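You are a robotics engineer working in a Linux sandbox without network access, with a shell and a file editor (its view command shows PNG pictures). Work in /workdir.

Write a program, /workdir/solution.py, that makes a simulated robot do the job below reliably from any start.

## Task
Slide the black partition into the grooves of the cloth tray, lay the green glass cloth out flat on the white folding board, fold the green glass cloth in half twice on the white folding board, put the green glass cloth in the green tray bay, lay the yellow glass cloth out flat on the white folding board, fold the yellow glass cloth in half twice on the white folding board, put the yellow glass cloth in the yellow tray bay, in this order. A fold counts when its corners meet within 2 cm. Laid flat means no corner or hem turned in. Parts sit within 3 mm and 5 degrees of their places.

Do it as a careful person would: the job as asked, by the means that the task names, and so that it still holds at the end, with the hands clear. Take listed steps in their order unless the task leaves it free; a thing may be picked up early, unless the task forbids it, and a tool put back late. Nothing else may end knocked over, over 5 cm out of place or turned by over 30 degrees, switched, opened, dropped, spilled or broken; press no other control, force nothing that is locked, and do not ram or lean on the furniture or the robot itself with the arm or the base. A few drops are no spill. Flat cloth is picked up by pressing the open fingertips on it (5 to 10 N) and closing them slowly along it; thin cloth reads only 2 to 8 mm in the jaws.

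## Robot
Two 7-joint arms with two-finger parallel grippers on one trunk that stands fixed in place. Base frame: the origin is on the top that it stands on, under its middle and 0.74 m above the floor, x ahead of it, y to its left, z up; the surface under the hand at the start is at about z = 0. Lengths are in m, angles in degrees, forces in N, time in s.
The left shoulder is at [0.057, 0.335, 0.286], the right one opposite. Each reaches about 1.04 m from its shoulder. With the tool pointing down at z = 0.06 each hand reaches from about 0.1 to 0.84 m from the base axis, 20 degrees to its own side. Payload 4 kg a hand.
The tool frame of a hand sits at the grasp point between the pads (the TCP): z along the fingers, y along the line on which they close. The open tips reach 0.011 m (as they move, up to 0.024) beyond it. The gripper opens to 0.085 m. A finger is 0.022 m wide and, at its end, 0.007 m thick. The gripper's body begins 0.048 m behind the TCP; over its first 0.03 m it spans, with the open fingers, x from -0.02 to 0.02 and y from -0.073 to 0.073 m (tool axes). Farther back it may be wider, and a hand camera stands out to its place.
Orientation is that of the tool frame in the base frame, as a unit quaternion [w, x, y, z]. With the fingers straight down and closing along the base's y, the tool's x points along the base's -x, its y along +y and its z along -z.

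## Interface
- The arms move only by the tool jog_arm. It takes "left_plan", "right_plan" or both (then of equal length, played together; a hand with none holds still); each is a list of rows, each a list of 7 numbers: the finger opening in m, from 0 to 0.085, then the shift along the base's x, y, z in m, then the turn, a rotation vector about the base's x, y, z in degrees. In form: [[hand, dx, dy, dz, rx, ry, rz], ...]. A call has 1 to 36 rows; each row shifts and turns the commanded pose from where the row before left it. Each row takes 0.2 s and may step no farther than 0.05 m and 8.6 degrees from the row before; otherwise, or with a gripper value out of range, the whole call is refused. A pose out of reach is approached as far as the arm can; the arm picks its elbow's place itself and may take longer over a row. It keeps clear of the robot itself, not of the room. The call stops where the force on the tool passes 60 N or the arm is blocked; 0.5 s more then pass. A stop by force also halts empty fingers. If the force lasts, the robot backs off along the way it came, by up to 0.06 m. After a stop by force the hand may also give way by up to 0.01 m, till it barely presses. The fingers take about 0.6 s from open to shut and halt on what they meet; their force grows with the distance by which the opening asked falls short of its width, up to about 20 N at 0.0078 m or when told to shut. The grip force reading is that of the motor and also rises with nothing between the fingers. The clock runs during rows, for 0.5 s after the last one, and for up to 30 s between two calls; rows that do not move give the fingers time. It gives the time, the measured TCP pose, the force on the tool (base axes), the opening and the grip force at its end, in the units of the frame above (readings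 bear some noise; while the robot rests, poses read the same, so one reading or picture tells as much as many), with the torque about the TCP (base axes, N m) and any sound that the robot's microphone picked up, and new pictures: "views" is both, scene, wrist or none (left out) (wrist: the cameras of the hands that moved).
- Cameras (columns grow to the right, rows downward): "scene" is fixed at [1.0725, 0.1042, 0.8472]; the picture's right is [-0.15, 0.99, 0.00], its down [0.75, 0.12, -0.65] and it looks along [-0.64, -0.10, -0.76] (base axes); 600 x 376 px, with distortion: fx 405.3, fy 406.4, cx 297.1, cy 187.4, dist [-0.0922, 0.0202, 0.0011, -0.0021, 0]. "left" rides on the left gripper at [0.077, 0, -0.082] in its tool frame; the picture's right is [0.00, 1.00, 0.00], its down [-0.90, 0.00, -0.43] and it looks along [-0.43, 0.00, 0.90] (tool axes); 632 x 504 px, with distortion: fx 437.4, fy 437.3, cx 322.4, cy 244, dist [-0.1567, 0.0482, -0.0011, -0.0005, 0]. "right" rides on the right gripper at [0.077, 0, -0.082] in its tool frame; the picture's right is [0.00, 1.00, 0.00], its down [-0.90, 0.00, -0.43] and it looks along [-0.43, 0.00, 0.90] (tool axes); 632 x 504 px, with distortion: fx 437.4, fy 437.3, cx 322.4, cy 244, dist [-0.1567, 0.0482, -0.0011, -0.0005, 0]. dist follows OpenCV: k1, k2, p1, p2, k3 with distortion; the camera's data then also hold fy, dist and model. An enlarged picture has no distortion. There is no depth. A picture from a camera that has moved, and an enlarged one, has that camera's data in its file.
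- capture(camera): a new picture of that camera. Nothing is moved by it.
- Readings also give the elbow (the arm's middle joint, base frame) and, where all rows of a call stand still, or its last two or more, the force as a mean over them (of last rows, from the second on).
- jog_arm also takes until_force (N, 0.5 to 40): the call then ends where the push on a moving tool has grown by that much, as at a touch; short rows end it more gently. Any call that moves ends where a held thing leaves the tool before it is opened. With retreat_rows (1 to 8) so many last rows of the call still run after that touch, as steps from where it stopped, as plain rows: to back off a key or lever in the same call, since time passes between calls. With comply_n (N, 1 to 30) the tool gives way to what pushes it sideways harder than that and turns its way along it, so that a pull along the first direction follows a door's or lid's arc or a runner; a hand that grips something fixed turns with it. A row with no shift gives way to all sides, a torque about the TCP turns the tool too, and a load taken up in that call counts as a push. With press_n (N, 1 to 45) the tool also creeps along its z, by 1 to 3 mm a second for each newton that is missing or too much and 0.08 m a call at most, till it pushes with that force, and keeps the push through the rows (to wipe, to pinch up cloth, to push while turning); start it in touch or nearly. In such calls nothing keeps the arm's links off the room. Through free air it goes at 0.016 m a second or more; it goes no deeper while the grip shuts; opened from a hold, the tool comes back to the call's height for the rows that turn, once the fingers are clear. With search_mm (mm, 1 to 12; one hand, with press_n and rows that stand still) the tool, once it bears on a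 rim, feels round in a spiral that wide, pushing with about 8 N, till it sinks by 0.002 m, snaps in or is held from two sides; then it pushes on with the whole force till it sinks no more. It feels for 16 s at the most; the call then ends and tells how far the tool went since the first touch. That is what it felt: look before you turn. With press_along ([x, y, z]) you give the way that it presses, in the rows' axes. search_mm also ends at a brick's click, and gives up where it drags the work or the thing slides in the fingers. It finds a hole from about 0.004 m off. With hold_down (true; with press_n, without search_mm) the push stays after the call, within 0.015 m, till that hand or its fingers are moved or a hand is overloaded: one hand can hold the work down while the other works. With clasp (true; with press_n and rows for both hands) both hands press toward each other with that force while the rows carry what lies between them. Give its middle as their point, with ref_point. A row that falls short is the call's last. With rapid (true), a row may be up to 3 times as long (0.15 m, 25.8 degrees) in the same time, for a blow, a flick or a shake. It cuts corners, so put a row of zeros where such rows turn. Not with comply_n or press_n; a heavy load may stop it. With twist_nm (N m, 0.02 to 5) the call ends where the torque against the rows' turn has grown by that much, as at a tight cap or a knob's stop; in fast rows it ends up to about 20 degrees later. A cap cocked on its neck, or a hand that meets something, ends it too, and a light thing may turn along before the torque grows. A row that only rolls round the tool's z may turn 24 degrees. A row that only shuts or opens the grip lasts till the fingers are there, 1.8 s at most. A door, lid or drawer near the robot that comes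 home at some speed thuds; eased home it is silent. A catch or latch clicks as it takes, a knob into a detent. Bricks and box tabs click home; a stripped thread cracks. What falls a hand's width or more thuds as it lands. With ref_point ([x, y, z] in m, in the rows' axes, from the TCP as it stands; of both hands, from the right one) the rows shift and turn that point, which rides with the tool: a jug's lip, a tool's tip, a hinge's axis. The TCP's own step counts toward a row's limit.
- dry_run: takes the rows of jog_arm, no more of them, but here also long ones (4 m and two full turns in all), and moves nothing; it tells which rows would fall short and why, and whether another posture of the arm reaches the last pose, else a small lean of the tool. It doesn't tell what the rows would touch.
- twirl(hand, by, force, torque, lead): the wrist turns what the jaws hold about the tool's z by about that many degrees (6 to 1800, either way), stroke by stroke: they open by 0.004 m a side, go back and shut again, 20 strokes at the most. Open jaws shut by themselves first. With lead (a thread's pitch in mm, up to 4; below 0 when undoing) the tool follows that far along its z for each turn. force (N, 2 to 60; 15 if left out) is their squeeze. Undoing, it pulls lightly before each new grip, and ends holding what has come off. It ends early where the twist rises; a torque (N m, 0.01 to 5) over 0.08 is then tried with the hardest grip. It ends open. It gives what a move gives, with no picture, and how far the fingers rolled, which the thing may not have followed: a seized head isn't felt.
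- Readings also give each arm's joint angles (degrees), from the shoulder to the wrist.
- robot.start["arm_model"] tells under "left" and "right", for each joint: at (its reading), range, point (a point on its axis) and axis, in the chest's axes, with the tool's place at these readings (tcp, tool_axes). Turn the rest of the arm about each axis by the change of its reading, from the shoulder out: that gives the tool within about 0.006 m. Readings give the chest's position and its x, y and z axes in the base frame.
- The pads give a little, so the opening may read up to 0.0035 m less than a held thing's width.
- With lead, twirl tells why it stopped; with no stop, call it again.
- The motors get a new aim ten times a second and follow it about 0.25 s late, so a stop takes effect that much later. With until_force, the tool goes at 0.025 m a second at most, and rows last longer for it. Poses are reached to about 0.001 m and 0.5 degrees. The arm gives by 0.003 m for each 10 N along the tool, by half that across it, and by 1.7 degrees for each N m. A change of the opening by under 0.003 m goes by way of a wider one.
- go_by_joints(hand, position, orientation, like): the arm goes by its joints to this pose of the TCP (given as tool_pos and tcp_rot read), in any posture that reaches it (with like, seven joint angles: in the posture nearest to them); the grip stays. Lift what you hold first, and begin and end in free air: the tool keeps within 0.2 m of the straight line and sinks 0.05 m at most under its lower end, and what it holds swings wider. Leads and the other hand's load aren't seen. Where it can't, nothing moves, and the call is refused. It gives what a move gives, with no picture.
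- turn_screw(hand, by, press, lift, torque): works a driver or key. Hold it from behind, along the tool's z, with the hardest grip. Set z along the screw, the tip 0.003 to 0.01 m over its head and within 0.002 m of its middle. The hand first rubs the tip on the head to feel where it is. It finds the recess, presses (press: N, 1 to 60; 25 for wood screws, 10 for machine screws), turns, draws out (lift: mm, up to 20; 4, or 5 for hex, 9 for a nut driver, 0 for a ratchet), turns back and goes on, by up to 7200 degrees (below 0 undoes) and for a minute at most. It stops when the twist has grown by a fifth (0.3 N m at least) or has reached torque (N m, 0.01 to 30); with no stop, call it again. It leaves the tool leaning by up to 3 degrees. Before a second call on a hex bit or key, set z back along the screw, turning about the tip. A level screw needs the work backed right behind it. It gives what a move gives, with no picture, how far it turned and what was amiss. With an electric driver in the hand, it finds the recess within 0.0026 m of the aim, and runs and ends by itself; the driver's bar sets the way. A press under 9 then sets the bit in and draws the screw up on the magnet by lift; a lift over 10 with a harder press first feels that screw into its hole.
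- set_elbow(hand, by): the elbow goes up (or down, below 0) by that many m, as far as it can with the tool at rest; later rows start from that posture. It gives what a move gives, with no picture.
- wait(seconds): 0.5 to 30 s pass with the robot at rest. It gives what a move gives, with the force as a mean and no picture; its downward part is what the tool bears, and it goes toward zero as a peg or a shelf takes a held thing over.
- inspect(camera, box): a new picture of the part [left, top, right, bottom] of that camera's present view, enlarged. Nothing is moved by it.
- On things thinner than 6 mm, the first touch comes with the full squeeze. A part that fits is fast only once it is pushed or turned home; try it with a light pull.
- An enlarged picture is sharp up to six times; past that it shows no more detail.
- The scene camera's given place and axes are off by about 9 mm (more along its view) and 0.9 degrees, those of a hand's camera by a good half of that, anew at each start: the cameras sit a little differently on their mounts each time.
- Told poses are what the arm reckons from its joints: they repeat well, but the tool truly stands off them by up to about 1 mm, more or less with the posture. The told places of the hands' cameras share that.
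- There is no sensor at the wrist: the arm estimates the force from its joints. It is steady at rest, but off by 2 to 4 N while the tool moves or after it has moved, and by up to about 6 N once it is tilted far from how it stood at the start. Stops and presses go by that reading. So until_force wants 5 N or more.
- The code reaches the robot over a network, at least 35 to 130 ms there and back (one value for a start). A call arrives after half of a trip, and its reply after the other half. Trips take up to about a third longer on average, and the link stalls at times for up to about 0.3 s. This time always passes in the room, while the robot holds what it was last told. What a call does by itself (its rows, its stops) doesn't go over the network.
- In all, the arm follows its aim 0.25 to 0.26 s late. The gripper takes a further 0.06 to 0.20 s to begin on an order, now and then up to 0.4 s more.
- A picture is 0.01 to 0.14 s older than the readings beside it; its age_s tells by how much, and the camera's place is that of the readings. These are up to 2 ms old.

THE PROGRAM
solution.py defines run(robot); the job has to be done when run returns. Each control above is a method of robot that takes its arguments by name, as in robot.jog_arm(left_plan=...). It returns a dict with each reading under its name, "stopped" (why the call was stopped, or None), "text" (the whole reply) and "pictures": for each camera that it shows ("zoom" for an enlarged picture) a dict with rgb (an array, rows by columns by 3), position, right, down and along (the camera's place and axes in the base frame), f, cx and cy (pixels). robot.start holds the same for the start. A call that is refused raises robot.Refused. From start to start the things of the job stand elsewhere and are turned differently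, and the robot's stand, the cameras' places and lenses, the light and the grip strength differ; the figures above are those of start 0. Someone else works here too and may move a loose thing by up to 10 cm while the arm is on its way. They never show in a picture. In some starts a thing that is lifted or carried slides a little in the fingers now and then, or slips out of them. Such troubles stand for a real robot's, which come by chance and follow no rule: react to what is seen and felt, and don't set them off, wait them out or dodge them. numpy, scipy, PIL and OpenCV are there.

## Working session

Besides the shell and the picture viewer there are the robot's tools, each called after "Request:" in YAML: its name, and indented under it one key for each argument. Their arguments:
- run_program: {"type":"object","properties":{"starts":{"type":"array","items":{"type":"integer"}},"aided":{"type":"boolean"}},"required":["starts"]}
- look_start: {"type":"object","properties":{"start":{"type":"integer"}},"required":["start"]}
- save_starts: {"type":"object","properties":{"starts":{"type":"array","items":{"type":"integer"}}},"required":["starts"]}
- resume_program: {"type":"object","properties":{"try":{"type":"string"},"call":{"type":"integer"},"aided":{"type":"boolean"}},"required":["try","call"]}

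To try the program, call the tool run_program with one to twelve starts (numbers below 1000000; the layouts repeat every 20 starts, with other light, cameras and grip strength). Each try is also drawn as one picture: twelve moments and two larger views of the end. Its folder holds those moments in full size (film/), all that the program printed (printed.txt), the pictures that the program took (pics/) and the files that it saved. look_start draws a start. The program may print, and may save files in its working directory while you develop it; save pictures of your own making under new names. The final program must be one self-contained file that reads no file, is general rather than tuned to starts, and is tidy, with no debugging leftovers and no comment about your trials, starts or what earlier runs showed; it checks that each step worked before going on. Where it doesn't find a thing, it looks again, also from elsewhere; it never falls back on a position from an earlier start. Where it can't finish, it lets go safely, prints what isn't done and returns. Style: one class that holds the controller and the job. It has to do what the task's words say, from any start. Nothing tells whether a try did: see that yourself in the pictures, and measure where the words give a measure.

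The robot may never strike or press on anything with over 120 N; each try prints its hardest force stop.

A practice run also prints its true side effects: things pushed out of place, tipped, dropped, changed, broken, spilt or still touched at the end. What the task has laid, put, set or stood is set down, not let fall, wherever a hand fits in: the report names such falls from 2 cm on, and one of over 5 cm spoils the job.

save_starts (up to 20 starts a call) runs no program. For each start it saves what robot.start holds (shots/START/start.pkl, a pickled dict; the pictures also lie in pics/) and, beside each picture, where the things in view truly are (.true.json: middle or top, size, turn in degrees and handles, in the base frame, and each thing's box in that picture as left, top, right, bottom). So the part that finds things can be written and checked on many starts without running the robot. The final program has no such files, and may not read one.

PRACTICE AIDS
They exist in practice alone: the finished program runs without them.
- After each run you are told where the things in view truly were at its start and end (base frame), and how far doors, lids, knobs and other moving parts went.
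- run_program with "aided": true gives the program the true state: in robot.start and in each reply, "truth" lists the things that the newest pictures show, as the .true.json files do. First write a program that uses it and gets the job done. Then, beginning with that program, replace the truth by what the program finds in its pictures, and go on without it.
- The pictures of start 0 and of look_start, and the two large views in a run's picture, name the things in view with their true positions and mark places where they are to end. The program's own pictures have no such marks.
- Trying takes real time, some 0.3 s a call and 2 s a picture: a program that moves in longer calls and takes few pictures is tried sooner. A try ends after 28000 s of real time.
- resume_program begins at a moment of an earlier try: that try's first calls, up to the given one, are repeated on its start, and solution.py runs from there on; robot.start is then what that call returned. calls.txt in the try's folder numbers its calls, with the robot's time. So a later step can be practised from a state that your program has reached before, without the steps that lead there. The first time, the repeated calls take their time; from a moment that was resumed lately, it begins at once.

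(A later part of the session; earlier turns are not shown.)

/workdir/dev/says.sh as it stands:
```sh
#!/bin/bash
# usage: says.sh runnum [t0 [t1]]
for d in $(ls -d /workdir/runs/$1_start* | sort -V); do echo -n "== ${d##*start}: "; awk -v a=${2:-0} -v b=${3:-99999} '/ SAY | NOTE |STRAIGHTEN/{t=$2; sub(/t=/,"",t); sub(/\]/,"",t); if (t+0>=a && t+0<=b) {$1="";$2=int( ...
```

Request:
run_program:
  starts: [404,405,406,407,408,409,410,411,412,413,415,416]
  aided: true

```text
start 404: the program ran to its end; ended at 872 s after 498 calls; force stops 0; side effects: none; picture: runs/063_start404/film.png
truly, at the start (base frame, m): partition middle [0.32, 0.13, 0.03], turned 90.0 degrees; green glass cloth middle [0.584, -0.223, 0.016], its own corners [[0.578, -0.245, 0.001], [0.691, -0.205, 0.001], [0.576, -0.222, 0.003], [0.568, -0.211, 0.003]], 35% lying open; white folding board top [0.535, 0.105, 0.005], turned 90.0 degrees; green tray bay top [0.614, 0.415, 0.004], turned 90.0 degrees; yellow glass cloth middle [0.319, -0.218, 0.014], its own corners [[0.232, -0.206, 0.003], [0.336, -0.148, 0.001], [0.249, -0.271, 0.001], [0.221, -0.192, 0.001]], 30% lying open; yellow tray bay top [0.426, 0.415, 0.004], turned 90.0 degrees; cloth tray middle [0.52, 0.415, 0.018], turned 90.0 degrees
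truly, at the end (base frame, m): partition middle [0.52, 0.415, 0.034], turned 90.0 degrees; green glass cloth middle [0.607, 0.438, 0.01], its own corners [[0.687, 0.488, 0.008], [0.676, 0.495, 0.01], [0.675, 0.492, 0.005], [0.675, 0.491, 0.007]], 27% lying open; white folding board top [0.535, 0.105, 0.005], turned 90.0 degrees; green tray bay top [0.614, 0.415, 0.004], turned 90.0 degrees; yellow glass cloth middle [0.419, 0.423, 0.009], its own corners [[0.497, 0.491, 0.005], [0.493, 0.471, 0.006], [0.491, 0.475, 0.006], [0.485, 0.472, 0.014]], 27% lying open; yellow tray bay top [0.426, 0.415, 0.004], turned 90.0 degrees; cloth tray middle [0.52, 0.415, 0.018], turned 90.0 degrees; box of nitrile gloves middle [0.07, 0.52, 0.033], turned 85.0 degrees
The partition is fitted and both cloths lie folded in their bays.

start 405: the program ran to its end; ended at 186 s after 109 calls; force stops 0; side effects: none; picture: runs/063_start405/film.png
truly, at the start (base frame, m): partition middle [0.22, 0.18, 0.03], turned 90.0 degrees; green glass cloth middle [0.483, -0.175, 0.016], its own corners [[0.478, -0.198, 0.001], [0.587, -0.149, 0.001], [0.475, -0.174, 0.003], [0.466, -0.165, 0.003]], 36% lying open; white folding board top [0.435, 0.155, 0.005], turned 90.0 degrees; green tray bay top [0.514, 0.465, 0.004], turned 90.0 degrees; yellow glass cloth middle [0.215, -0.153, 0.014], its own corners [[0.126, -0.147, 0.003], [0.226, -0.081, 0.001], [0.148, -0.211, 0.001], [0.114, -0.133, 0.001]], 30% lying open; yellow tray bay top [0.326, 0.465, 0.004], turned 90.0 degrees; cloth tray middle [0.42, 0.465, 0.018], turned 90.0 degrees
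truly, at the end (base frame, m): partition middle [0.42, 0.464, 0.034], turned 90.0 degrees; green glass cloth middle [0.483, -0.175, 0.016], its own corners [[0.478, -0.198, 0.001], [0.587, -0.149, 0.001], [0.475, -0.174, 0.003], [0.466, -0.165, 0.003]], 36% lying open; white folding board top [0.435, 0.155, 0.005], turned 90.0 degrees; green tray bay top [0.514, 0.465, 0.004], turned 90.0 degrees; yellow glass cloth middle [0.215, -0.153, 0.014], its own corners [[0.126, -0.147, 0.003], [0.226, -0.081, 0.001], [0.148, -0.211, 0.001], [0.114, -0.133, 0.001]], 30% lying open; yellow tray bay top [0.326, 0.465, 0.004], turned 90.0 degrees; cloth tray middle [0.42, 0.465, 0.018], turned 90.0 degrees
Stopped: the partition was not found.
Not done: fitting the partition, the green cloth, the yellow cloth.

start 406: the program ran to its end; ended at 810 s after 507 calls; force stops 0; side effects: none; picture: runs/063_start406/film.png
truly, at the start (base frame, m): partition middle [0.27, 0.18, 0.03], turned 90.0 degrees; green glass cloth middle [0.576, -0.194, 0.016], its own corners [[0.567, -0.215, 0.001], [0.684, -0.194, 0.001], [0.569, -0.192, 0.003], [0.563, -0.18, 0.003]], 36% lying open; white folding board top [0.485, 0.155, 0.005], turned 90.0 degrees; green tray bay top [0.564, 0.465, 0.004], turned 90.0 degrees; yellow glass cloth middle [0.321, -0.201, 0.014], its own corners [[0.239, -0.168, 0.003], [0.354, -0.135, 0.001], [0.24, -0.236, 0.001], [0.231, -0.152, 0.001]], 30% lying open; yellow tray bay top [0.376, 0.465, 0.004], turned 90.0 degrees; cloth tray middle [0.47, 0.465, 0.018], turned 90.0 degrees
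truly, at the end (base frame, m): partition middle [0.47, 0.466, 0.034], turned 90.0 degrees; green glass cloth middle [0.558, 0.484, 0.009], its own corners [[0.635, 0.545, 0.01], [0.636, 0.53, 0.013], [0.624, 0.543, 0.005], [0.625, 0.539, 0.006]], 29% lying open; white folding board top [0.485, 0.155, 0.005], turned 90.0 degrees; green tray bay top [0.564, 0.465, 0.004], turned 90.0 degrees; yellow glass cloth middle [0.372, 0.479, 0.008], its own corners [[0.448, 0.54, 0.009], [0.447, 0.527, 0.009], [0.442, 0.53, 0.005], [0.446, 0.529, 0.007]], 27% lying open; yellow tray bay top [0.376, 0.465, 0.004], turned 90.0 degrees; cloth tray middle [0.47, 0.465, 0.018], turned 90.0 degrees; box of nitrile gloves middle [0.02, 0.57, 0.033], turned 85.0 degrees
The partition is fitted and both cloths lie folded in their bays.

start 407: the program ran to its end; ended at 1011 s after 567 calls; force stops 0; side effects: cloth yellow is still touched; picture: runs/063_start407/film.png
truly, at the start (base frame, m): partition middle [0.32, 0.13, 0.03], turned 90.0 degrees; green glass cloth middle [0.607, -0.227, 0.016], its own corners [[0.602, -0.249, 0.001], [0.712, -0.204, 0.001], [0.599, -0.226, 0.003], [0.59, -0.216, 0.003]], 36% lying open; white folding board top [0.535, 0.105, 0.005], turned 90.0 degrees; green tray bay top [0.614, 0.415, 0.004], turned 90.0 degrees; yellow glass cloth middle [0.359, -0.165, 0.014], its own corners [[0.28, -0.125, 0.003], [0.397, -0.105, 0.001], [0.275, -0.193, 0.001], [0.274, -0.108, 0.001]], 30% lying open; yellow tray bay top [0.426, 0.415, 0.004], turned 90.0 degrees; cloth tray middle [0.52, 0.415, 0.018], turned 90.0 degrees
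truly, at the end (base frame, m): partition middle [0.52, 0.416, 0.034], turned 90.0 degrees; green glass cloth middle [0.611, 0.431, 0.008], its own corners [[0.689, 0.494, 0.007], [0.685, 0.482, 0.011], [0.683, 0.479, 0.005], [0.686, 0.482, 0.007]], 27% lying open; white folding board top [0.535, 0.105, 0.005], turned 90.0 degrees; green tray bay top [0.614, 0.416, 0.004], turned 90.0 degrees; yellow glass cloth middle [0.615, 0.075, 0.01], its own corners [[0.476, -0.009, 0.006], [0.652, -0.074, 0.021], [0.54, 0.136, 0.006], [0.573, 0.238, 0.006]], 59% lying open; yellow tray bay top [0.426, 0.416, 0.004], turned 90.0 degrees; cloth tray middle [0.52, 0.416, 0.018], turned 90.0 degrees

start 408: the program ran to its end; ended at 972 s after 526 calls; force stops 0; side effects: cloth yellow is still touched; picture: runs/063_start408/film.png
truly, at the start (base frame, m): partition middle [0.32, 0.13, 0.03], turned 90.0 degrees; green glass cloth middle [0.581, -0.248, 0.016], its own corners [[0.572, -0.269, 0.001], [0.688, -0.24, 0.001], [0.573, -0.246, 0.003], [0.566, -0.235, 0.003]], 36% lying open; white folding board top [0.535, 0.105, 0.005], turned 90.0 degrees; green tray bay top [0.614, 0.415, 0.004], turned 90.0 degrees; yellow glass cloth middle [0.372, -0.216, 0.014], its own corners [[0.291, -0.181, 0.003], [0.407, -0.152, 0.001], [0.29, -0.248, 0.001], [0.284, -0.164, 0.001]], 30% lying open; yellow tray bay top [0.426, 0.415, 0.004], turned 90.0 degrees; cloth tray middle [0.52, 0.415, 0.018], turned 90.0 degrees
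truly, at the end (base frame, m): partition middle [0.52, 0.415, 0.034], turned 90.0 degrees; green glass cloth middle [0.612, 0.429, 0.009], its own corners [[0.688, 0.483, 0.009], [0.683, 0.487, 0.007], [0.683, 0.482, 0.006], [0.685, 0.479, 0.005]], 27% lying open; white folding board top [0.535, 0.105, 0.005], turned 90.0 degrees; green tray bay top [0.614, 0.415, 0.004], turned 90.0 degrees; yellow glass cloth middle [0.469, 0.105, 0.015], its own corners [[0.357, 0.195, 0.01], [0.587, 0.107, 0.01], [0.617, 0.13, 0.006], [0.377, 0.174, 0.04]], 43% lying open; yellow tray bay top [0.426, 0.415, 0.004], turned 90.0 degrees; cloth tray middle [0.52, 0.415, 0.018], turned 90.0 degrees

start 409: the program ran to its end; ended at 798 s after 466 calls; force stops 0; side effects: none; picture: runs/063_start409/film.png
truly, at the start (base frame, m): partition middle [0.27, 0.13, 0.03], turned 90.0 degrees; green glass cloth middle [0.536, -0.244, 0.016], its own corners [[0.53, -0.266, 0.001], [0.641, -0.22, 0.001], [0.528, -0.243, 0.003], [0.519, -0.233, 0.003]], 36% lying open; white folding board top [0.485, 0.105, 0.005], turned 90.0 degrees; green tray bay top [0.564, 0.415, 0.004], turned 90.0 degrees; yellow glass cloth middle [0.285, -0.174, 0.014], its own corners [[0.203, -0.14, 0.003], [0.32, -0.107, 0.001], [0.203, -0.207, 0.001], [0.196, -0.123, 0.001]], 30% lying open; yellow tray bay top [0.376, 0.415, 0.004], turned 90.0 degrees; cloth tray middle [0.47, 0.415, 0.018], turned 90.0 degrees
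truly, at the end (base frame, m): partition middle [0.469, 0.414, 0.034], turned 90.0 degrees; green glass cloth middle [0.527, 0.422, 0.011], its own corners [[0.61, 0.463, 0.01], [0.607, 0.459, 0.005], [0.605, 0.46, 0.007], [0.601, 0.468, 0.009]], 24% lying open; white folding board top [0.485, 0.105, 0.005], turned 90.0 degrees; green tray bay top [0.564, 0.415, 0.004], turned 90.0 degrees; yellow glass cloth middle [0.367, 0.428, 0.009], its own corners [[0.444, 0.488, 0.01], [0.436, 0.481, 0.005], [0.436, 0.483, 0.006], [0.434, 0.492, 0.007]], 28% lying open; yellow tray bay top [0.376, 0.415, 0.004], turned 90.0 degrees; cloth tray middle [0.47, 0.415, 0.018], turned 90.0 degrees; box of nitrile gloves middle [0.02, 0.52, 0.033], turned 85.0 degrees
The partition is fitted and both cloths lie folded in their bays.

start 410: the program ran to its end; ended at 799 s after 444 calls; force stops 0; side effects: none; picture: runs/063_start410/film.png
truly, at the start (base frame, m): partition middle [0.27, 0.13, 0.03], turned 90.0 degrees; green glass cloth middle [0.563, -0.243, 0.016], its own corners [[0.557, -0.265, 0.001], [0.67, -0.225, 0.001], [0.556, -0.242, 0.003], [0.548, -0.231, 0.003]], 35% lying open; white folding board top [0.485, 0.105, 0.005], turned 90.0 degrees; green tray bay top [0.564, 0.415, 0.004], turned 90.0 degrees; yellow glass cloth middle [0.297, -0.211, 0.014], its own corners [[0.212, -0.188, 0.003], [0.322, -0.142, 0.001], [0.221, -0.255, 0.001], [0.202, -0.173, 0.001]], 30% lying open; yellow tray bay top [0.376, 0.415, 0.004], turned 90.0 degrees; cloth tray middle [0.47, 0.415, 0.018], turned 90.0 degrees
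truly, at the end (base frame, m): partition middle [0.47, 0.415, 0.034], turned 90.0 degrees; green glass cloth middle [0.559, 0.421, 0.009], its own corners [[0.634, 0.475, 0.005], [0.635, 0.479, 0.01], [0.631, 0.483, 0.006], [0.627, 0.471, 0.007]], 27% lying open; white folding board top [0.485, 0.105, 0.005], turned 90.0 degrees; green tray bay top [0.564, 0.415, 0.004], turned 90.0 degrees; yellow glass cloth middle [0.365, 0.429, 0.01], its own corners [[0.446, 0.484, 0.009], [0.442, 0.482, 0.007], [0.44, 0.478, 0.006], [0.442, 0.476, 0.005]], 28% lying open; yellow tray bay top [0.376, 0.415, 0.004], turned 90.0 degrees; cloth tray middle [0.47, 0.415, 0.018], turned 90.0 degrees; box of nitrile gloves middle [0.02, 0.52, 0.033], turned 85.0 degrees
The partition is fitted and both cloths lie folded in their bays.

start 411: the program ran to its end; ended at 952 s after 472 calls; force stops 0; side effects: cloth green is still touched; picture: runs/063_start411/film.png
truly, at the start (base frame, m): partition middle [0.32, 0.18, 0.03], turned 90.0 degrees; green glass cloth middle [0.604, -0.205, 0.016], its own corners [[0.599, -0.227, 0.001], [0.709, -0.18, 0.001], [0.595, -0.204, 0.003], [0.587, -0.194, 0.003]], 36% lying open; white folding board top [0.535, 0.155, 0.005], turned 90.0 degrees; green tray bay top [0.614, 0.465, 0.004], turned 90.0 degrees; yellow glass cloth middle [0.33, -0.2, 0.014], its own corners [[0.258, -0.148, 0.003], [0.378, -0.144, 0.001], [0.242, -0.214, 0.001], [0.255, -0.13, 0.001]], 30% lying open; yellow tray bay top [0.426, 0.465, 0.004], turned 90.0 degrees; cloth tray middle [0.52, 0.465, 0.018], turned 90.0 degrees
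truly, at the end (base frame, m): partition middle [0.52, 0.465, 0.034], turned 90.0 degrees; green glass cloth middle [0.473, 0.032, 0.013], its own corners [[0.625, 0.034, 0.009], [0.385, 0.118, 0.012], [0.376, 0.13, 0.018], [0.544, 0.046, 0.009]], 39% lying open; white folding board top [0.535, 0.155, 0.005], turned 90.0 degrees; green tray bay top [0.614, 0.465, 0.004], turned 90.0 degrees; yellow glass cloth middle [0.33, -0.2, 0.014], its own corners [[0.258, -0.148, 0.003], [0.378, -0.144, 0.001], [0.242, -0.214, 0.001], [0.255, -0.13, 0.001]], 30% lying open; yellow tray bay top [0.426, 0.465, 0.004], turned 90.0 degrees; cloth tray middle [0.52, 0.465, 0.018], turned 90.0 degrees; box of nitrile gloves middle [0.07, 0.57, 0.033], turned 85.0 degrees

start 412: the program ran to its end; ended at 584 s after 345 calls; force stops 0; side effects: none; picture: runs/063_start412/film.png
truly, at the start (base frame, m): partition middle [0.32, 0.13, 0.03], turned 90.0 degrees; green glass cloth middle [0.614, -0.227, 0.016], its own corners [[0.605, -0.248, 0.001], [0.722, -0.221, 0.001], [0.606, -0.225, 0.003], [0.599, -0.213, 0.003]], 36% lying open; white folding board top [0.535, 0.105, 0.005], turned 90.0 degrees; green tray bay top [0.614, 0.415, 0.004], turned 90.0 degrees; yellow glass cloth middle [0.35, -0.163, 0.014], its own corners [[0.278, -0.111, 0.003], [0.397, -0.108, 0.001], [0.262, -0.177, 0.001], [0.274, -0.093, 0.001]], 30% lying open; yellow tray bay top [0.426, 0.415, 0.004], turned 90.0 degrees; cloth tray middle [0.52, 0.415, 0.018], turned 90.0 degrees
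truly, at the end (base frame, m): partition middle [0.521, 0.415, 0.034], turned 90.0 degrees; green glass cloth middle [0.611, 0.428, 0.009], its own corners [[0.686, 0.485, 0.008], [0.685, 0.481, 0.013], [0.684, 0.486, 0.01], [0.678, 0.484, 0.008]], 27% lying open; white folding board top [0.535, 0.105, 0.005], turned 90.0 degrees; green tray bay top [0.615, 0.415, 0.004], turned 90.0 degrees; yellow glass cloth middle [0.423, 0.43, 0.008], its own corners [[0.502, 0.485, 0.007], [0.499, 0.484, 0.005], [0.497, 0.475, 0.012], [0.498, 0.483, 0.013]], 28% lying open; yellow tray bay top [0.427, 0.415, 0.004], turned 90.0 degrees; cloth tray middle [0.521, 0.415, 0.018], turned 90.0 degrees; box of nitrile gloves middle [0.07, 0.52, 0.033], turned 85.0 degrees
The partition is fitted and both cloths lie folded in their bays.

start 413: the program ran to its end; ended at 967 s after 461 calls; force stops 0; side effects: cloth tray is still touched; cloth green is still touched; picture: runs/063_start413/film.png
truly, at the start (base frame, m): partition middle [0.32, 0.13, 0.03], turned 90.0 degrees; green glass cloth middle [0.617, -0.251, 0.016], its own corners [[0.61, -0.273, 0.001], [0.724, -0.237, 0.001], [0.609, -0.249, 0.003], [0.601, -0.239, 0.003]], 36% lying open; white folding board top [0.535, 0.105, 0.005], turned 90.0 degrees; green tray bay top [0.614, 0.415, 0.004], turned 90.0 degrees; yellow glass cloth middle [0.359, -0.281, 0.014], its own corners [[0.278, -0.243, 0.003], [0.395, -0.217, 0.001], [0.276, -0.311, 0.001], [0.272, -0.226, 0.001]], 29% lying open; yellow tray bay top [0.426, 0.415, 0.004], turned 90.0 degrees; cloth tray middle [0.52, 0.415, 0.018], turned 90.0 degrees
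truly, at the end (base frame, m): partition middle [0.518, 0.421, 0.034], turned 91.0 degrees; green glass cloth middle [0.611, 0.127, 0.011], its own corners [[0.443, 0.105, 0.016], [0.629, -0.033, 0.015], [0.57, 0.103, 0.006], [0.625, 0.304, 0.014]], 67% lying open; white folding board top [0.535, 0.105, 0.005], turned 90.0 degrees; green tray bay top [0.612, 0.424, 0.004], turned 91.0 degrees; yellow glass cloth middle [0.359, -0.281, 0.014], its own corners [[0.278, -0.243, 0.003], [0.395, -0.217, 0.001], [0.276, -0.311, 0.001], [0.272, -0.226, 0.001]], 29% lying open; yellow tray bay top [0.424, 0.419, 0.004], turned 91.0 degrees; cloth tray middle [0.518, 0.422, 0.018], turned 91.0 degrees

start 415: the program ran to its end; ended at 570 s after 337 calls; force stops 0; side effects: none; picture: runs/063_start415/film.png
truly, at the start (base frame, m): partition middle [0.32, 0.13, 0.03], turned 90.0 degrees; green glass cloth middle [0.563, -0.236, 0.016], its own corners [[0.556, -0.258, 0.001], [0.67, -0.222, 0.001], [0.555, -0.234, 0.003], [0.547, -0.223, 0.003]], 35% lying open; white folding board top [0.535, 0.105, 0.005], turned 90.0 degrees; green tray bay top [0.614, 0.415, 0.004], turned 90.0 degrees; yellow glass cloth middle [0.372, -0.217, 0.014], its own corners [[0.291, -0.181, 0.003], [0.407, -0.152, 0.001], [0.29, -0.249, 0.001], [0.284, -0.164, 0.001]], 30% lying open; yellow tray bay top [0.426, 0.415, 0.004], turned 90.0 degrees; cloth tray middle [0.52, 0.415, 0.018], turned 90.0 degrees
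truly, at the end (base frame, m): partition middle [0.535, 0.132, 0.035], turned -97.0 degrees; green glass cloth middle [0.563, -0.236, 0.016], its own corners [[0.556, -0.258, 0.001], [0.67, -0.222, 0.001], [0.555, -0.234, 0.003], [0.547, -0.223, 0.003]], 35% lying open; white folding board top [0.535, 0.105, 0.005], turned 90.0 degrees; green tray bay top [0.615, 0.373, 0.007], turned 83.0 degrees; yellow glass cloth middle [0.372, -0.217, 0.014], its own corners [[0.291, -0.181, 0.003], [0.407, -0.152, 0.001], [0.29, -0.249, 0.001], [0.284, -0.164, 0.001]], 30% lying open; yellow tray bay top [0.428, 0.395, 0.006], turned 83.0 degrees; cloth tray middle [0.521, 0.384, 0.021], turned 83.0 degrees; box of nitrile gloves middle [0.07, 0.52, 0.033], turned 85.0 degrees
Stopped: the partition did not go into the grooves.
Not done: fitting the partition, the green cloth, the yellow cloth.

start 416: the program ran to its end; ended at 951 s after 579 calls; force stops 0; side effects: none; picture: runs/063_start416/film.png
truly, at the start (base frame, m): partition middle [0.22, 0.18, 0.03], turned 90.0 degrees; green glass cloth middle [0.497, -0.204, 0.016], its own corners [[0.489, -0.226, 0.001], [0.605, -0.196, 0.001], [0.49, -0.202, 0.003], [0.483, -0.191, 0.003]], 36% lying open; white folding board top [0.435, 0.155, 0.005], turned 90.0 degrees; green tray bay top [0.514, 0.465, 0.004], turned 90.0 degrees; yellow glass cloth middle [0.239, -0.128, 0.014], its own corners [[0.159, -0.09, 0.003], [0.277, -0.066, 0.001], [0.155, -0.158, 0.001], [0.153, -0.073, 0.001]], 30% lying open; yellow tray bay top [0.326, 0.465, 0.004], turned 90.0 degrees; cloth tray middle [0.42, 0.465, 0.018], turned 90.0 degrees
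truly, at the end (base frame, m): partition middle [0.42, 0.467, 0.034], turned 90.0 degrees; green glass cloth middle [0.515, 0.482, 0.008], its own corners [[0.59, 0.545, 0.01], [0.588, 0.532, 0.013], [0.583, 0.535, 0.005], [0.586, 0.534, 0.008]], 28% lying open; white folding board top [0.435, 0.155, 0.005], turned 90.0 degrees; green tray bay top [0.514, 0.466, 0.004], turned 90.0 degrees; yellow glass cloth middle [0.49, 0.153, 0.008], its own corners [[0.554, 0.011, 0.009], [0.55, 0.288, 0.016], [0.555, 0.289, 0.007], [0.551, 0.015, 0.006]], 53% lying open; yellow tray bay top [0.326, 0.466, 0.004], turned 90.0 degrees; cloth tray middle [0.42, 0.466, 0.018], turned 90.0 degrees
```

```bash
cd /workdir/dev; ./says.sh 063 | tr ';' '\n' | grep -E "==|fold1|fold2|FOLD|bay max|clamp max|NOCLAMP|NOHANG|walls \[.*1|store |END|CAP|ERROR|partition|slid|lay_in_bay|P flat|firm" | sed 's/P flat.*/FLAT/' | cut -c1-120 | tr '\n' ';' | sed 's/==/\n\n==/g'
```

```text
== 404:  0 firm True; 86 slid True 0.0029; 93 partition True [0.52, 0.415, 0.034]; 205 FLAT; 230 FOLD1 True; 230 fold1 [145 289] [[5, -3, 2], [-1, 1, 1]]; 246 P store 0:(241 -10 -24) 1:(233 -17 -29) 2:(-28 -4 6) 3:(-29 -5 7) |; 266 P store 0:(253 -15 21) 1:(249 -23 14) 2:(-27 -4 6) 3:(-28 -5 8) | l(238 -35 6)o2.9 r(238 -124 4)o2.4; 279 fold2 [144 147] max 11 [[0, -1, -2], [3, 7, 0], [-1, -1, 0], [0, -4, 1]]; 279 FOLD2 True; 297 P store 0:(242 -10 -3) 1:(227 -6 1) 2:(229 -7 -9) 3:(232 -7 -2) |; 309 P store 0:(242 -5 26) 1:(232 2 33) 2:(232 -12 20) 3:(231 -11 22) | l(237 -36 5)o4.8; 309 P store 0:(242 -5 26) 1:(232 2 33) 2:(232 -12 20) 3:(231 -11 22) | l(237 -36 5)o4.8; 309 clamp max 19 [[-2, -6, -5], [-3, -5, -3], [8, 2, 1], [-2, 8, 8]]; 322 lay_in_bay True; 324 bay max 13 [[-3, 0, -2], [-3, -1, 0], [9, -4, 1], [-2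, 3, 3]]; 744 FLAT; 770 FOLD1 True; 770 fold1 [144 286] [[-1, -7, 10], [0, -1, 2]]; 786 P store 0:(245 -12 -18) 1:(-24 -5 9) 2:(-25 -5 7) 3:(225 -20 -31) |; 806 P store 0:(253 -15 19) 1:(-24 -5 9) 2:(-25 -5 7) 3:(232 -26 10) | l(236 -34 5)o3.1 r(238 -121 4)o2.9; 819 fold2 [144 148] max 27 [[-14, 3, -4], [4, 3, -4], [5, 3, -2], [6, -9, 9]]; 819 FOLD2 True; 836 P store 0:(232 -2 -20) 1:(237 -19 -13) 2:(234 -17 -16) 3:(234 -20 8) |; 853 P store 0:(245 -6 22) 1:(244 -26 9) 2:(242 -24 9) 3:(233 -17 17) | l(236 -34 4)o6.0; 853 P store 0:(245 -6 22) 1:(244 -26 9) 2:(242 -24 9) 3:(233 -17 17) | l(236 -34 4)o6.0; 853 clamp max 24 [[3, -8, -5], [1, -6, -5], [-8, 1, 3], [4, 12, 8]]; 867 lay_in_bay True; 869 bay max 24 [[6, 14, -3], [2, -6, -2], [0, -2, -2], [-6, -5, 6]]; 871 END;

== 405:  0 firm False; 109 slid False 0.0; 126 partition False [0.42, 0.464, 0.034]; 186 END;

== 406:  0 firm True; 87 slid True 0.0029; 94 partition True [0.47, 0.466, 0.034]; 251 FLAT; 276 FOLD1 False; 356 FLAT; 382 FOLD1 True; 382 fold1 [143 290] [[-6, -4, 1], [0, -3, 5]]; 398 P store 0:(240 -15 -19) 1:(234 -10 -22) 2:(-30 -6 6) 3:(-27 -5 11) |; 417 P store 0:(250 -18 16) 1:(244 -15 16) 2:(-30 -6 6) 3:(-27 -6 11) | l(236 -33 5)o2.9 r(236 -122 4)o2.4; 430 fold2 [143 152] max 16 [[1, -5, -5], [2, -4, -4], [-4, 3, 3], [2, 5, 7]]; 430 FOLD2 True; 448 P store 0:(240 -1 -2) 1:(243 -8 -1) 2:(229 -5 -6) 3:(231 -7 -4) |; 459 P store 0:(243 -8 28) 1:(247 -14 24) 2:(231 -12 23) 3:(234 -14 23) | l(237 -35 8)o4.1; 459 P store 0:(243 -7 28) 1:(247 -14 24) 2:(231 -12 23) 3:(234 -14 23) | l(237 -35 8)o4.1; 459 clamp max 16 [[-5, -2, -2], [-8, 0, -2], [8, -2, -1], [4, 5, 3]]; 473 lay_in_bay True; 475 bay max 19 [[-6, 4, -3], [-5, 0, -2], [5, 6, 2], [6, -9, 5]]; 682 FLAT; 709 FOLD1 True; 709 fold1 [141 287] [[-3, -7, 5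], [2, -1, 9]]; 725 P store 0:(244 -13 -15) 1:(235 -11 -18) 2:(-27 -8 6) 3:(-26 -6 13) |; 744 P store 0:(249 -16 17) 1:(245 -17 16) 2:(-27 -8 6) 3:(-26 -6 13) | l(237 -33 5)o2.9 r(236 -121 4)o2.4; 757 fold2 [142 144] max 11 [[4, -2, -3], [5, 1, -1], [-5, 2, 1], [-3, -2, 3]]; 757 FOLD2 True; 774 P store 0:(239 0 -10) 1:(240 -7 -8) 2:(232 -9 -13) 3:(238 -10 -12) |; 790 P store 0:(245 -8 26) 1:(246 -13 22) 2:(239 -17 15) 3:(244 -17 16) | l(235 -35 4)o6.0; 790 P store 0:(245 -8 26) 1:(246 -13 22) 2:(239 -17 15) 3:(244 -17 16) | l(235 -35 4)o6.0; 790 clamp max 15 [[-4, -3, -5], [1, -3, -4], [3, 1, 2], [2, 6, 6]]; 805 lay_in_bay True; 808 bay max 13 [[-4, -2, -2], [0, -3, 0], [1, -5, 1], [2, 8, 1]]; 810 END;

== 407:  0 firm False; 86 slid True 0.0028; 93 partition True [0.52, 0.416, 0.034]; 208 FLAT; 247 FOLD1 True; 247 fold1 [144 289] [[2, -2, 1], [0, 3, 2]]; 264 P store 0:(239 -11 -18) 1:(238 -14 -19) 2:(-28 -4 6) 3:(-32 -4 9) |; 285 P store 0:(248 -16 20) 1:(246 -20 16) 2:(-28 -4 6) 3:(-31 -4 9) | l(238 -36 6)o2.8 r(238 -125 6)o2.5; 299 fold2 [144 150] max 17 [[8, 1, -2], [-9, 1, -1], [5, 1, -1], [-4, -3, 4]]; 299 FOLD2 True; 317 P store 0:(239 0 -10) 1:(240 -7 -3) 2:(234 -17 -19) 3:(241 -14 -11) |; 329 P store 0:(246 -7 28) 1:(246 -13 25) 2:(246 -24 14) 3:(248 -20 18) | l(238 -37 7)o4.3; 329 P store 0:(246 -7 28) 1:(246 -13 25) 2:(246 -24 14) 3:(248 -20 18) | l(238 -37 7)o4.3; 329 clamp max 22 [[-1, -8, -7], [1, -4, -3], [0, 3, 4], [0, 9, 7]]; 343 lay_in_bay True; 345 bay max 16 [[-3, -5, -2], [3, 10, 0], [0, -2, 0], [-1, -2, 3]]; 1011 CAP;

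== 408:  0 firm True; 85 slid True 0.0029; 93 partition True [0.52, 0.414, 0.034]; 519 FLAT; 546 FOLD1 True; 546 fold1 [147 287] [[-2, 5, 1], [-5, -2, 2]]; 562 P store 0:(243 -15 -17) 1:(239 -16 -13) 2:(-26 -9 8) 3:(-28 -4 6) |; 581 P store 0:(248 -21 16) 1:(244 -22 16) 2:(-26 -9 8) 3:(-28 -4 6) | l(237 -36 6)o2.3 r(239 -125 5)o2.3; 594 fold2 [142 148] max 9 [[3, 2, -2], [4, -2, 0], [-4, -2, 1], [-4, 2, 2]]; 594 FOLD2 True; 612 P store 0:(238 -4 -11) 1:(234 -4 -10) 2:(235 -12 -13) 3:(233 -10 -19) |; 624 P store 0:(249 -13 24) 1:(243 -12 23) 2:(243 -20 17) 3:(243 -20 16) | l(238 -38 6)o4.0; 624 P store 0:(249 -13 24) 1:(243 -12 23) 2:(243 -20 17) 3:(243 -20 16) | l(238 -38 6)o4.0; 624 clamp max 12 [[-2, -4, -4], [-2, -4, -3], [-2, 4, 3], [4, 3, 4]]; 637 lay_in_bay True; 640 bay max 8 [[0, -4, -2], [-2, -1, -1], [-2, 4, 0], [3, 0, 2]]; 708 FLAT; 756 FOLD1 True; 756 fold1 [146 284] [[5, -1, 2], [-8, -9, 15]]; 772 P store 0:(240 -10 -22) 1:(-21 -11 21) 2:(-29 -2 6) 3:(234 -16 -27) |; 791 P store 0:(250 -17 18) 1:(-20 -11 21) 2:(-29 -3 6) 3:(249 -23 13) | l(237 -36 6)o2.3 r(238 -124 4)o2.3; 804 fold2 [146 146] max 20 [[3, 4, -8], [-6, 4, 0], [-8, -6, 3], [11, -4, 6]]; 804 FOLD2 True; 822 P store 0:(234 12 -15) 1:(237 -19 -10) 2:(234 -17 -15) 3:(235 2 -2) |; 838 NOCLAMP4 l85.1 F[2, 0, -2] x0; 838 P store 0:(232 9 -27) 1:(239 -25 -19) 2:(229 -19 -29) 3:(241 -2 -13) | l(236 -7 75)o85.1; 971 CAP;

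== 409:  0 firm False; 86 slid True 0.0027; 93 partition True [0.47, 0.414, 0.034]; 281 FLAT; 320 FOLD1 True; 320 fold1 [145 287] [[-9, 7, 2], [-1, -4, 2]]; 336 P store 0:(239 -8 -25) 1:(-30 -1 6) 2:(-25 -3 8) 3:(236 -16 -16) |; 356 P store 0:(249 -30 5) 1:(-29 -1 6) 2:(-25 -3 8) 3:(245 -25 9) | l(236 -32 4)o2.4 r(236 -123 5)o2.4; 369 fold2 [142 149] max 12 [[2, 4, -2], [6, 3, 0], [-2, -5, 1], [-6, -2, 2]]; 369 FOLD2 True; 389 P store 0:(243 -5 -8) 1:(234 -10 -24) 2:(237 -14 -18) 3:(235 -7 -5) |; 402 P store 0:(252 -14 24) 1:(248 -23 15) 2:(248 -23 16) 3:(241 -15 22) | l(237 -38 6)o4.4; 402 P store 0:(252 -14 24) 1:(248 -23 15) 2:(248 -23 16) 3:(241 -15 22) | l(237 -38 6)o4.4; 402 clamp max 13 [[1, -4, -4], [1, -4, -3], [-6, 4, 3], [5, 5, 5]]; 416 lay_in_bay True; 418 bay max 12 [[1, -4, -3], [-1, -3, -1], [-5, 5, 1], [5, 1, 2]]; 418 walls [-1. 0.]; 429 bay max 12 [[1, -4, -2], [-1, -3, 0], [5, 1, 1], [-5, 5, 1]]; 429 walls [-1. 0.]; 439 bay max 12 [[1, -4, -3], [-1, -3, -1], [-5, 6, 1], [4, 1, 2]]; 643 FLAT; 684 FOLD1 True; 684 fold1 [146 284] [[-7, 6, 3], [0, 1, 2]]; 700 P store 0:(238 -7 -25) 1:(-27 -2 6) 2:(-28 -1 8) 3:(240 -13 -13) |; 720 P store 0:(249 -15 19) 1:(-26 -3 6) 2:(-27 -3 8) 3:(245 -18 17) | l(236 -35 6)o2.7 r(237 -122 5)o8.8; 733 fold2 [144 151] max 13 [[5, -1, -2], [-5, -4, -1], [5, 1, 0], [-6, 5, 2]]; 733 FOLD2 True; 761 P store 0:(242 -3 -3) 1:(234 -13 -9) 2:(235 -12 -8) 3:(232 -3 -3) |; 777 P store 0:(247 -11 26) 1:(238 -23 13) 2:(239 -20 16) 3:(235 -9 23) | l(235 -38 5)o5.4; 777 P store 0:(247 -11 26) 1:(238 -23 13) 2:(239 -20 16) 3:(235 -9 23) | l(235 -38 5)o5.4; 777 clamp max 20 [[-2, -7, -7], [-1, -4, -3], [-5, 7, 3], [7, 5, 6]]; 793 lay_in_bay True; 795 bay max 12 [[-2, -5, -2], [-2, -3, -1], [-4, 6, 0], [7, 2, 3]]; 798 END;

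== 410:  0 firm True; 87 slid True 0.0027; 94 partition True [0.47, 0.415, 0.034]; 189 FLAT; 231 FOLD1 True; 231 fold1 [145 287] [[-6, -6, 5], [-4, 3, 2]]; 247 P store 0:(-36 -1 6) 1:(238 -6 -16) 2:(237 -8 -12) 3:(-30 -8 11) |; 267 P store 0:(-35 -1 6) 1:(244 -20 10) 2:(243 -17 13) 3:(-29 -7 11) | l(236 -30 4)o2.4 r(237 -122 5)o2.4; 281 fold2 [144 145] max 16 [[5, 5, -1], [-7, -1, -1], [-6, -2, 1], [9, -1, 1]]; 281 FOLD2 True; 299 P store 0:(239 -14 -17) 1:(242 -4 -8) 2:(236 -3 -11) 3:(238 -19 -9) |; 311 P store 0:(248 -23 11) 1:(249 -12 20) 2:(243 -9 20) 3:(243 -25 10) | l(236 -33 6)o3.9; 311 P store 0:(248 -23 11) 1:(249 -12 20) 2:(243 -9 20) 3:(243 -25 10) | l(236 -33 6)o3.9; 311 clamp max 19 [[-3, -8, -5], [2, -6, -4], [3, 5, 5], [-3, 8, 5]]; 325 lay_in_bay True; 327 bay max 13 [[2, -2, -2], [-1, 6, -1], [-5, -6, 0], [3, 2, 3]]; 653 FLAT; 698 FOLD1 True; 698 fold1 [145 284] [[-4, 6, 10], [-2, -2, 2]]; 715 P store 0:(240 -6 -25) 1:(244 -9 -9) 2:(-28 -3 8) 3:(-29 -1 6) |; 734 P store 0:(250 -15 17) 1:(247 -16 18) 2:(-27 -3 8) 3:(-29 -1 6) | l(237 -35 5)o2.4 r(236 -120 4)o2.4; 747 fold2 [142 143] max 13 [[5, 1, -2], [-3, 0, 0], [6, -1, 0], [-8, 1, 1]]; 747 FOLD2 True; 766 P store 0:(240 -1 -2) 1:(236 -7 -7) 2:(236 -15 -7) 3:(237 -14 -10) |; 779 P store 0:(245 -9 26) 1:(240 -14 21) 2:(241 -21 15) 3:(242 -23 13) | l(236 -39 5)o3.9; 779 P store 0:(245 -9 26) 1:(240 -14 21) 2:(241 -21 15) 3:(242 -23 13) | l(236 -39 5)o3.9; 779 clamp max 19 [[0, -6, -6], [-1, -4, -4], [-2, 3, 2], [3, 8, 7]]; 794 lay_in_bay True; 796 bay max 10 [[-1, -4, -2], [-3, -2, -1], [-1, 2, 0], [4, 4, 2]]; 799 END;

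== 411:  0 firm False; 88 slid True 0.0027; 95 partition True [0.52, 0.465, 0.034]; 952 CAP;

== 412:  0 firm True; 90 slid True 0.0027; 97 partition True [0.521, 0.415, 0.034]; 199 FLAT; 242 FOLD1 True; 242 fold1 [145 285] [[-8, -6, 2], [0, 2, 2]]; 259 P store 0:(-35 -1 7) 1:(232 -12 -22) 2:(232 -12 -18) 3:(-29 -9 8) |; 279 P store 0:(-34 -1 7) 1:(244 -20 12) 2:(244 -18 14) 3:(-29 -9 8) | l(238 -33 3)o2.4 r(237 -124 5)o2.7; 292 fold2 [144 146] max 8 [[-1, 2, -2], [3, -5, -1], [0, 1, -1], [0, 1, 5]]; 292 FOLD2 True; 311 P store 0:(239 -6 -13) 1:(243 -8 -1) 2:(241 -6 -7) 3:(235 -10 -6) |; 323 P store 0:(244 -15 20) 1:(246 -14 24) 2:(245 -12 24) 3:(238 -18 19) | l(238 -38 6)o4.1; 323 P store 0:(244 -15 20) 1:(246 -14 24) 2:(245 -12 23) 3:(238 -18 19) | l(238 -38 6)o4.1; 323 clamp max 10 [[-5, -3, -2], [1, 0, -1], [2, 3, 2], [3, 1, 3]]; 338 lay_in_bay True; 340 bay max 9 [[3, 1, -2], [-5, 0, -2], [1, 2, 0], [2, -3, 3]]; 443 FLAT; 482 FOLD1 True; 482 fold1 [145 285] [[3, 0, 2], [-1, 2, 2]]; 499 P store 0:(-35 -1 8) 1:(-34 -4 6) 2:(236 -10 -18) 3:(236 -10 -15) |; 518 P store 0:(-35 -1 8) 1:(-34 -4 6) 2:(244 -19 13) 3:(244 -16 15) | l(238 -31 5)o2.4 r(237 -120 5)o2.4; 532 fold2 [144 147] max 8 [[0, 0, -4], [-1, 3, -2], [-2, 0, 3], [2, -2, 4]]; 532 FOLD2 True; 551 P store 0:(239 -4 -14) 1:(233 -5 -18) 2:(241 -9 -5) 3:(241 -5 -5) |; 563 P store 0:(247 -14 21) 1:(242 -15 19) 2:(246 -17 22) 3:(245 -12 24) | l(238 -36 7)o4.4; 563 P store 0:(247 -14 21) 1:(242 -15 19) 2:(246 -17 22) 3:(245 -12 24) | l(238 -36 7)o4.4; 563 clamp max 7 [[-3, -1, -2], [2, 1, 0], [1, -3, 1], [0, 3, 3]]; 578 lay_in_bay True; 581 bay max 12 [[0, 2, -4], [3, 3, -2], [-2, -7, 3], [-1, 1, 4]]; 583 END;

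== 413:  0 firm False; 91 slid True 0.0029; 98 partition True [0.521, 0.415, 0.034]; 967 CAP;

== 415:  0 firm False; 90 slid False 0.0027; 102 slid False 0.0; 109 partition False [0.534, 0.119, 0.035]; 154 slid False 0.0027; 171 slid False 0.0027; 189 slid False 0.0027; 206 slid False 0.0027; 209 partition False [0.563, 0.129, 0.007]; 281 slid False 0.0032; 283 partition False [0.538, 0.37, 0.085]; 372 slid False 0.0; 380 partition False [0.558, 0.262, 0.031]; 415 partition False [0.539, 0.122, 0.08]; 486 slid False 0.0027; 504 slid False 0.0027; 521 slid False 0.0027; 539 slid False 0.0027; 558 slid False 0.0027; 558 partition False [0.525, 0.425, 0.091]; 570 END;

== 416:  0 firm True; 102 slid True 0.0027; 109 partition True [0.42, 0.467, 0.034]; 308 FLAT; 335 FOLD1 False; 417 FLAT; 460 FOLD1 True; 460 fold1 [143 290] [[-2, -4, 1], [1, 0, 4]]; 476 P store 0:(242 -8 -16) 1:(236 -7 -20) 2:(-28 -6 6) 3:(-28 -5 10) |; 495 P store 0:(249 -14 20) 1:(245 -15 17) 2:(-28 -6 6) 3:(-28 -5 10) | l(237 -33 6)o2.3 r(237 -120 4)o2.3; 509 fold2 [144 147] max 10 [[4, -1, -3], [-6, 1, -1], [4, 0, -1], [-2, -1, 3]]; 509 FOLD2 True; 526 P store 0:(243 -1 -4) 1:(242 -6 -3) 2:(231 -11 -17) 3:(241 -11 -8) |; 538 P store 0:(247 -8 26) 1:(247 -14 24) 2:(242 -20 16) 3:(245 -18 18) | l(237 -37 6)o4.6; 538 P store 0:(247 -8 26) 1:(247 -14 24) 2:(242 -19 16) 3:(245 -18 18) | l(237 -37 6)o4.6; 538 clamp max 16 [[-3, -4, -5], [0, -3, -3], [2, 1, 3], [2, 7, 5]]; 552 lay_in_bay True; 554 bay max 13 [[-4, -1, -4], [-1, -2, -1], [3, 9, 1], [1, -4, 4]]; 786 FLAT; 816 FOLD1 False; 915 FLAT; 950 CAP;
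```

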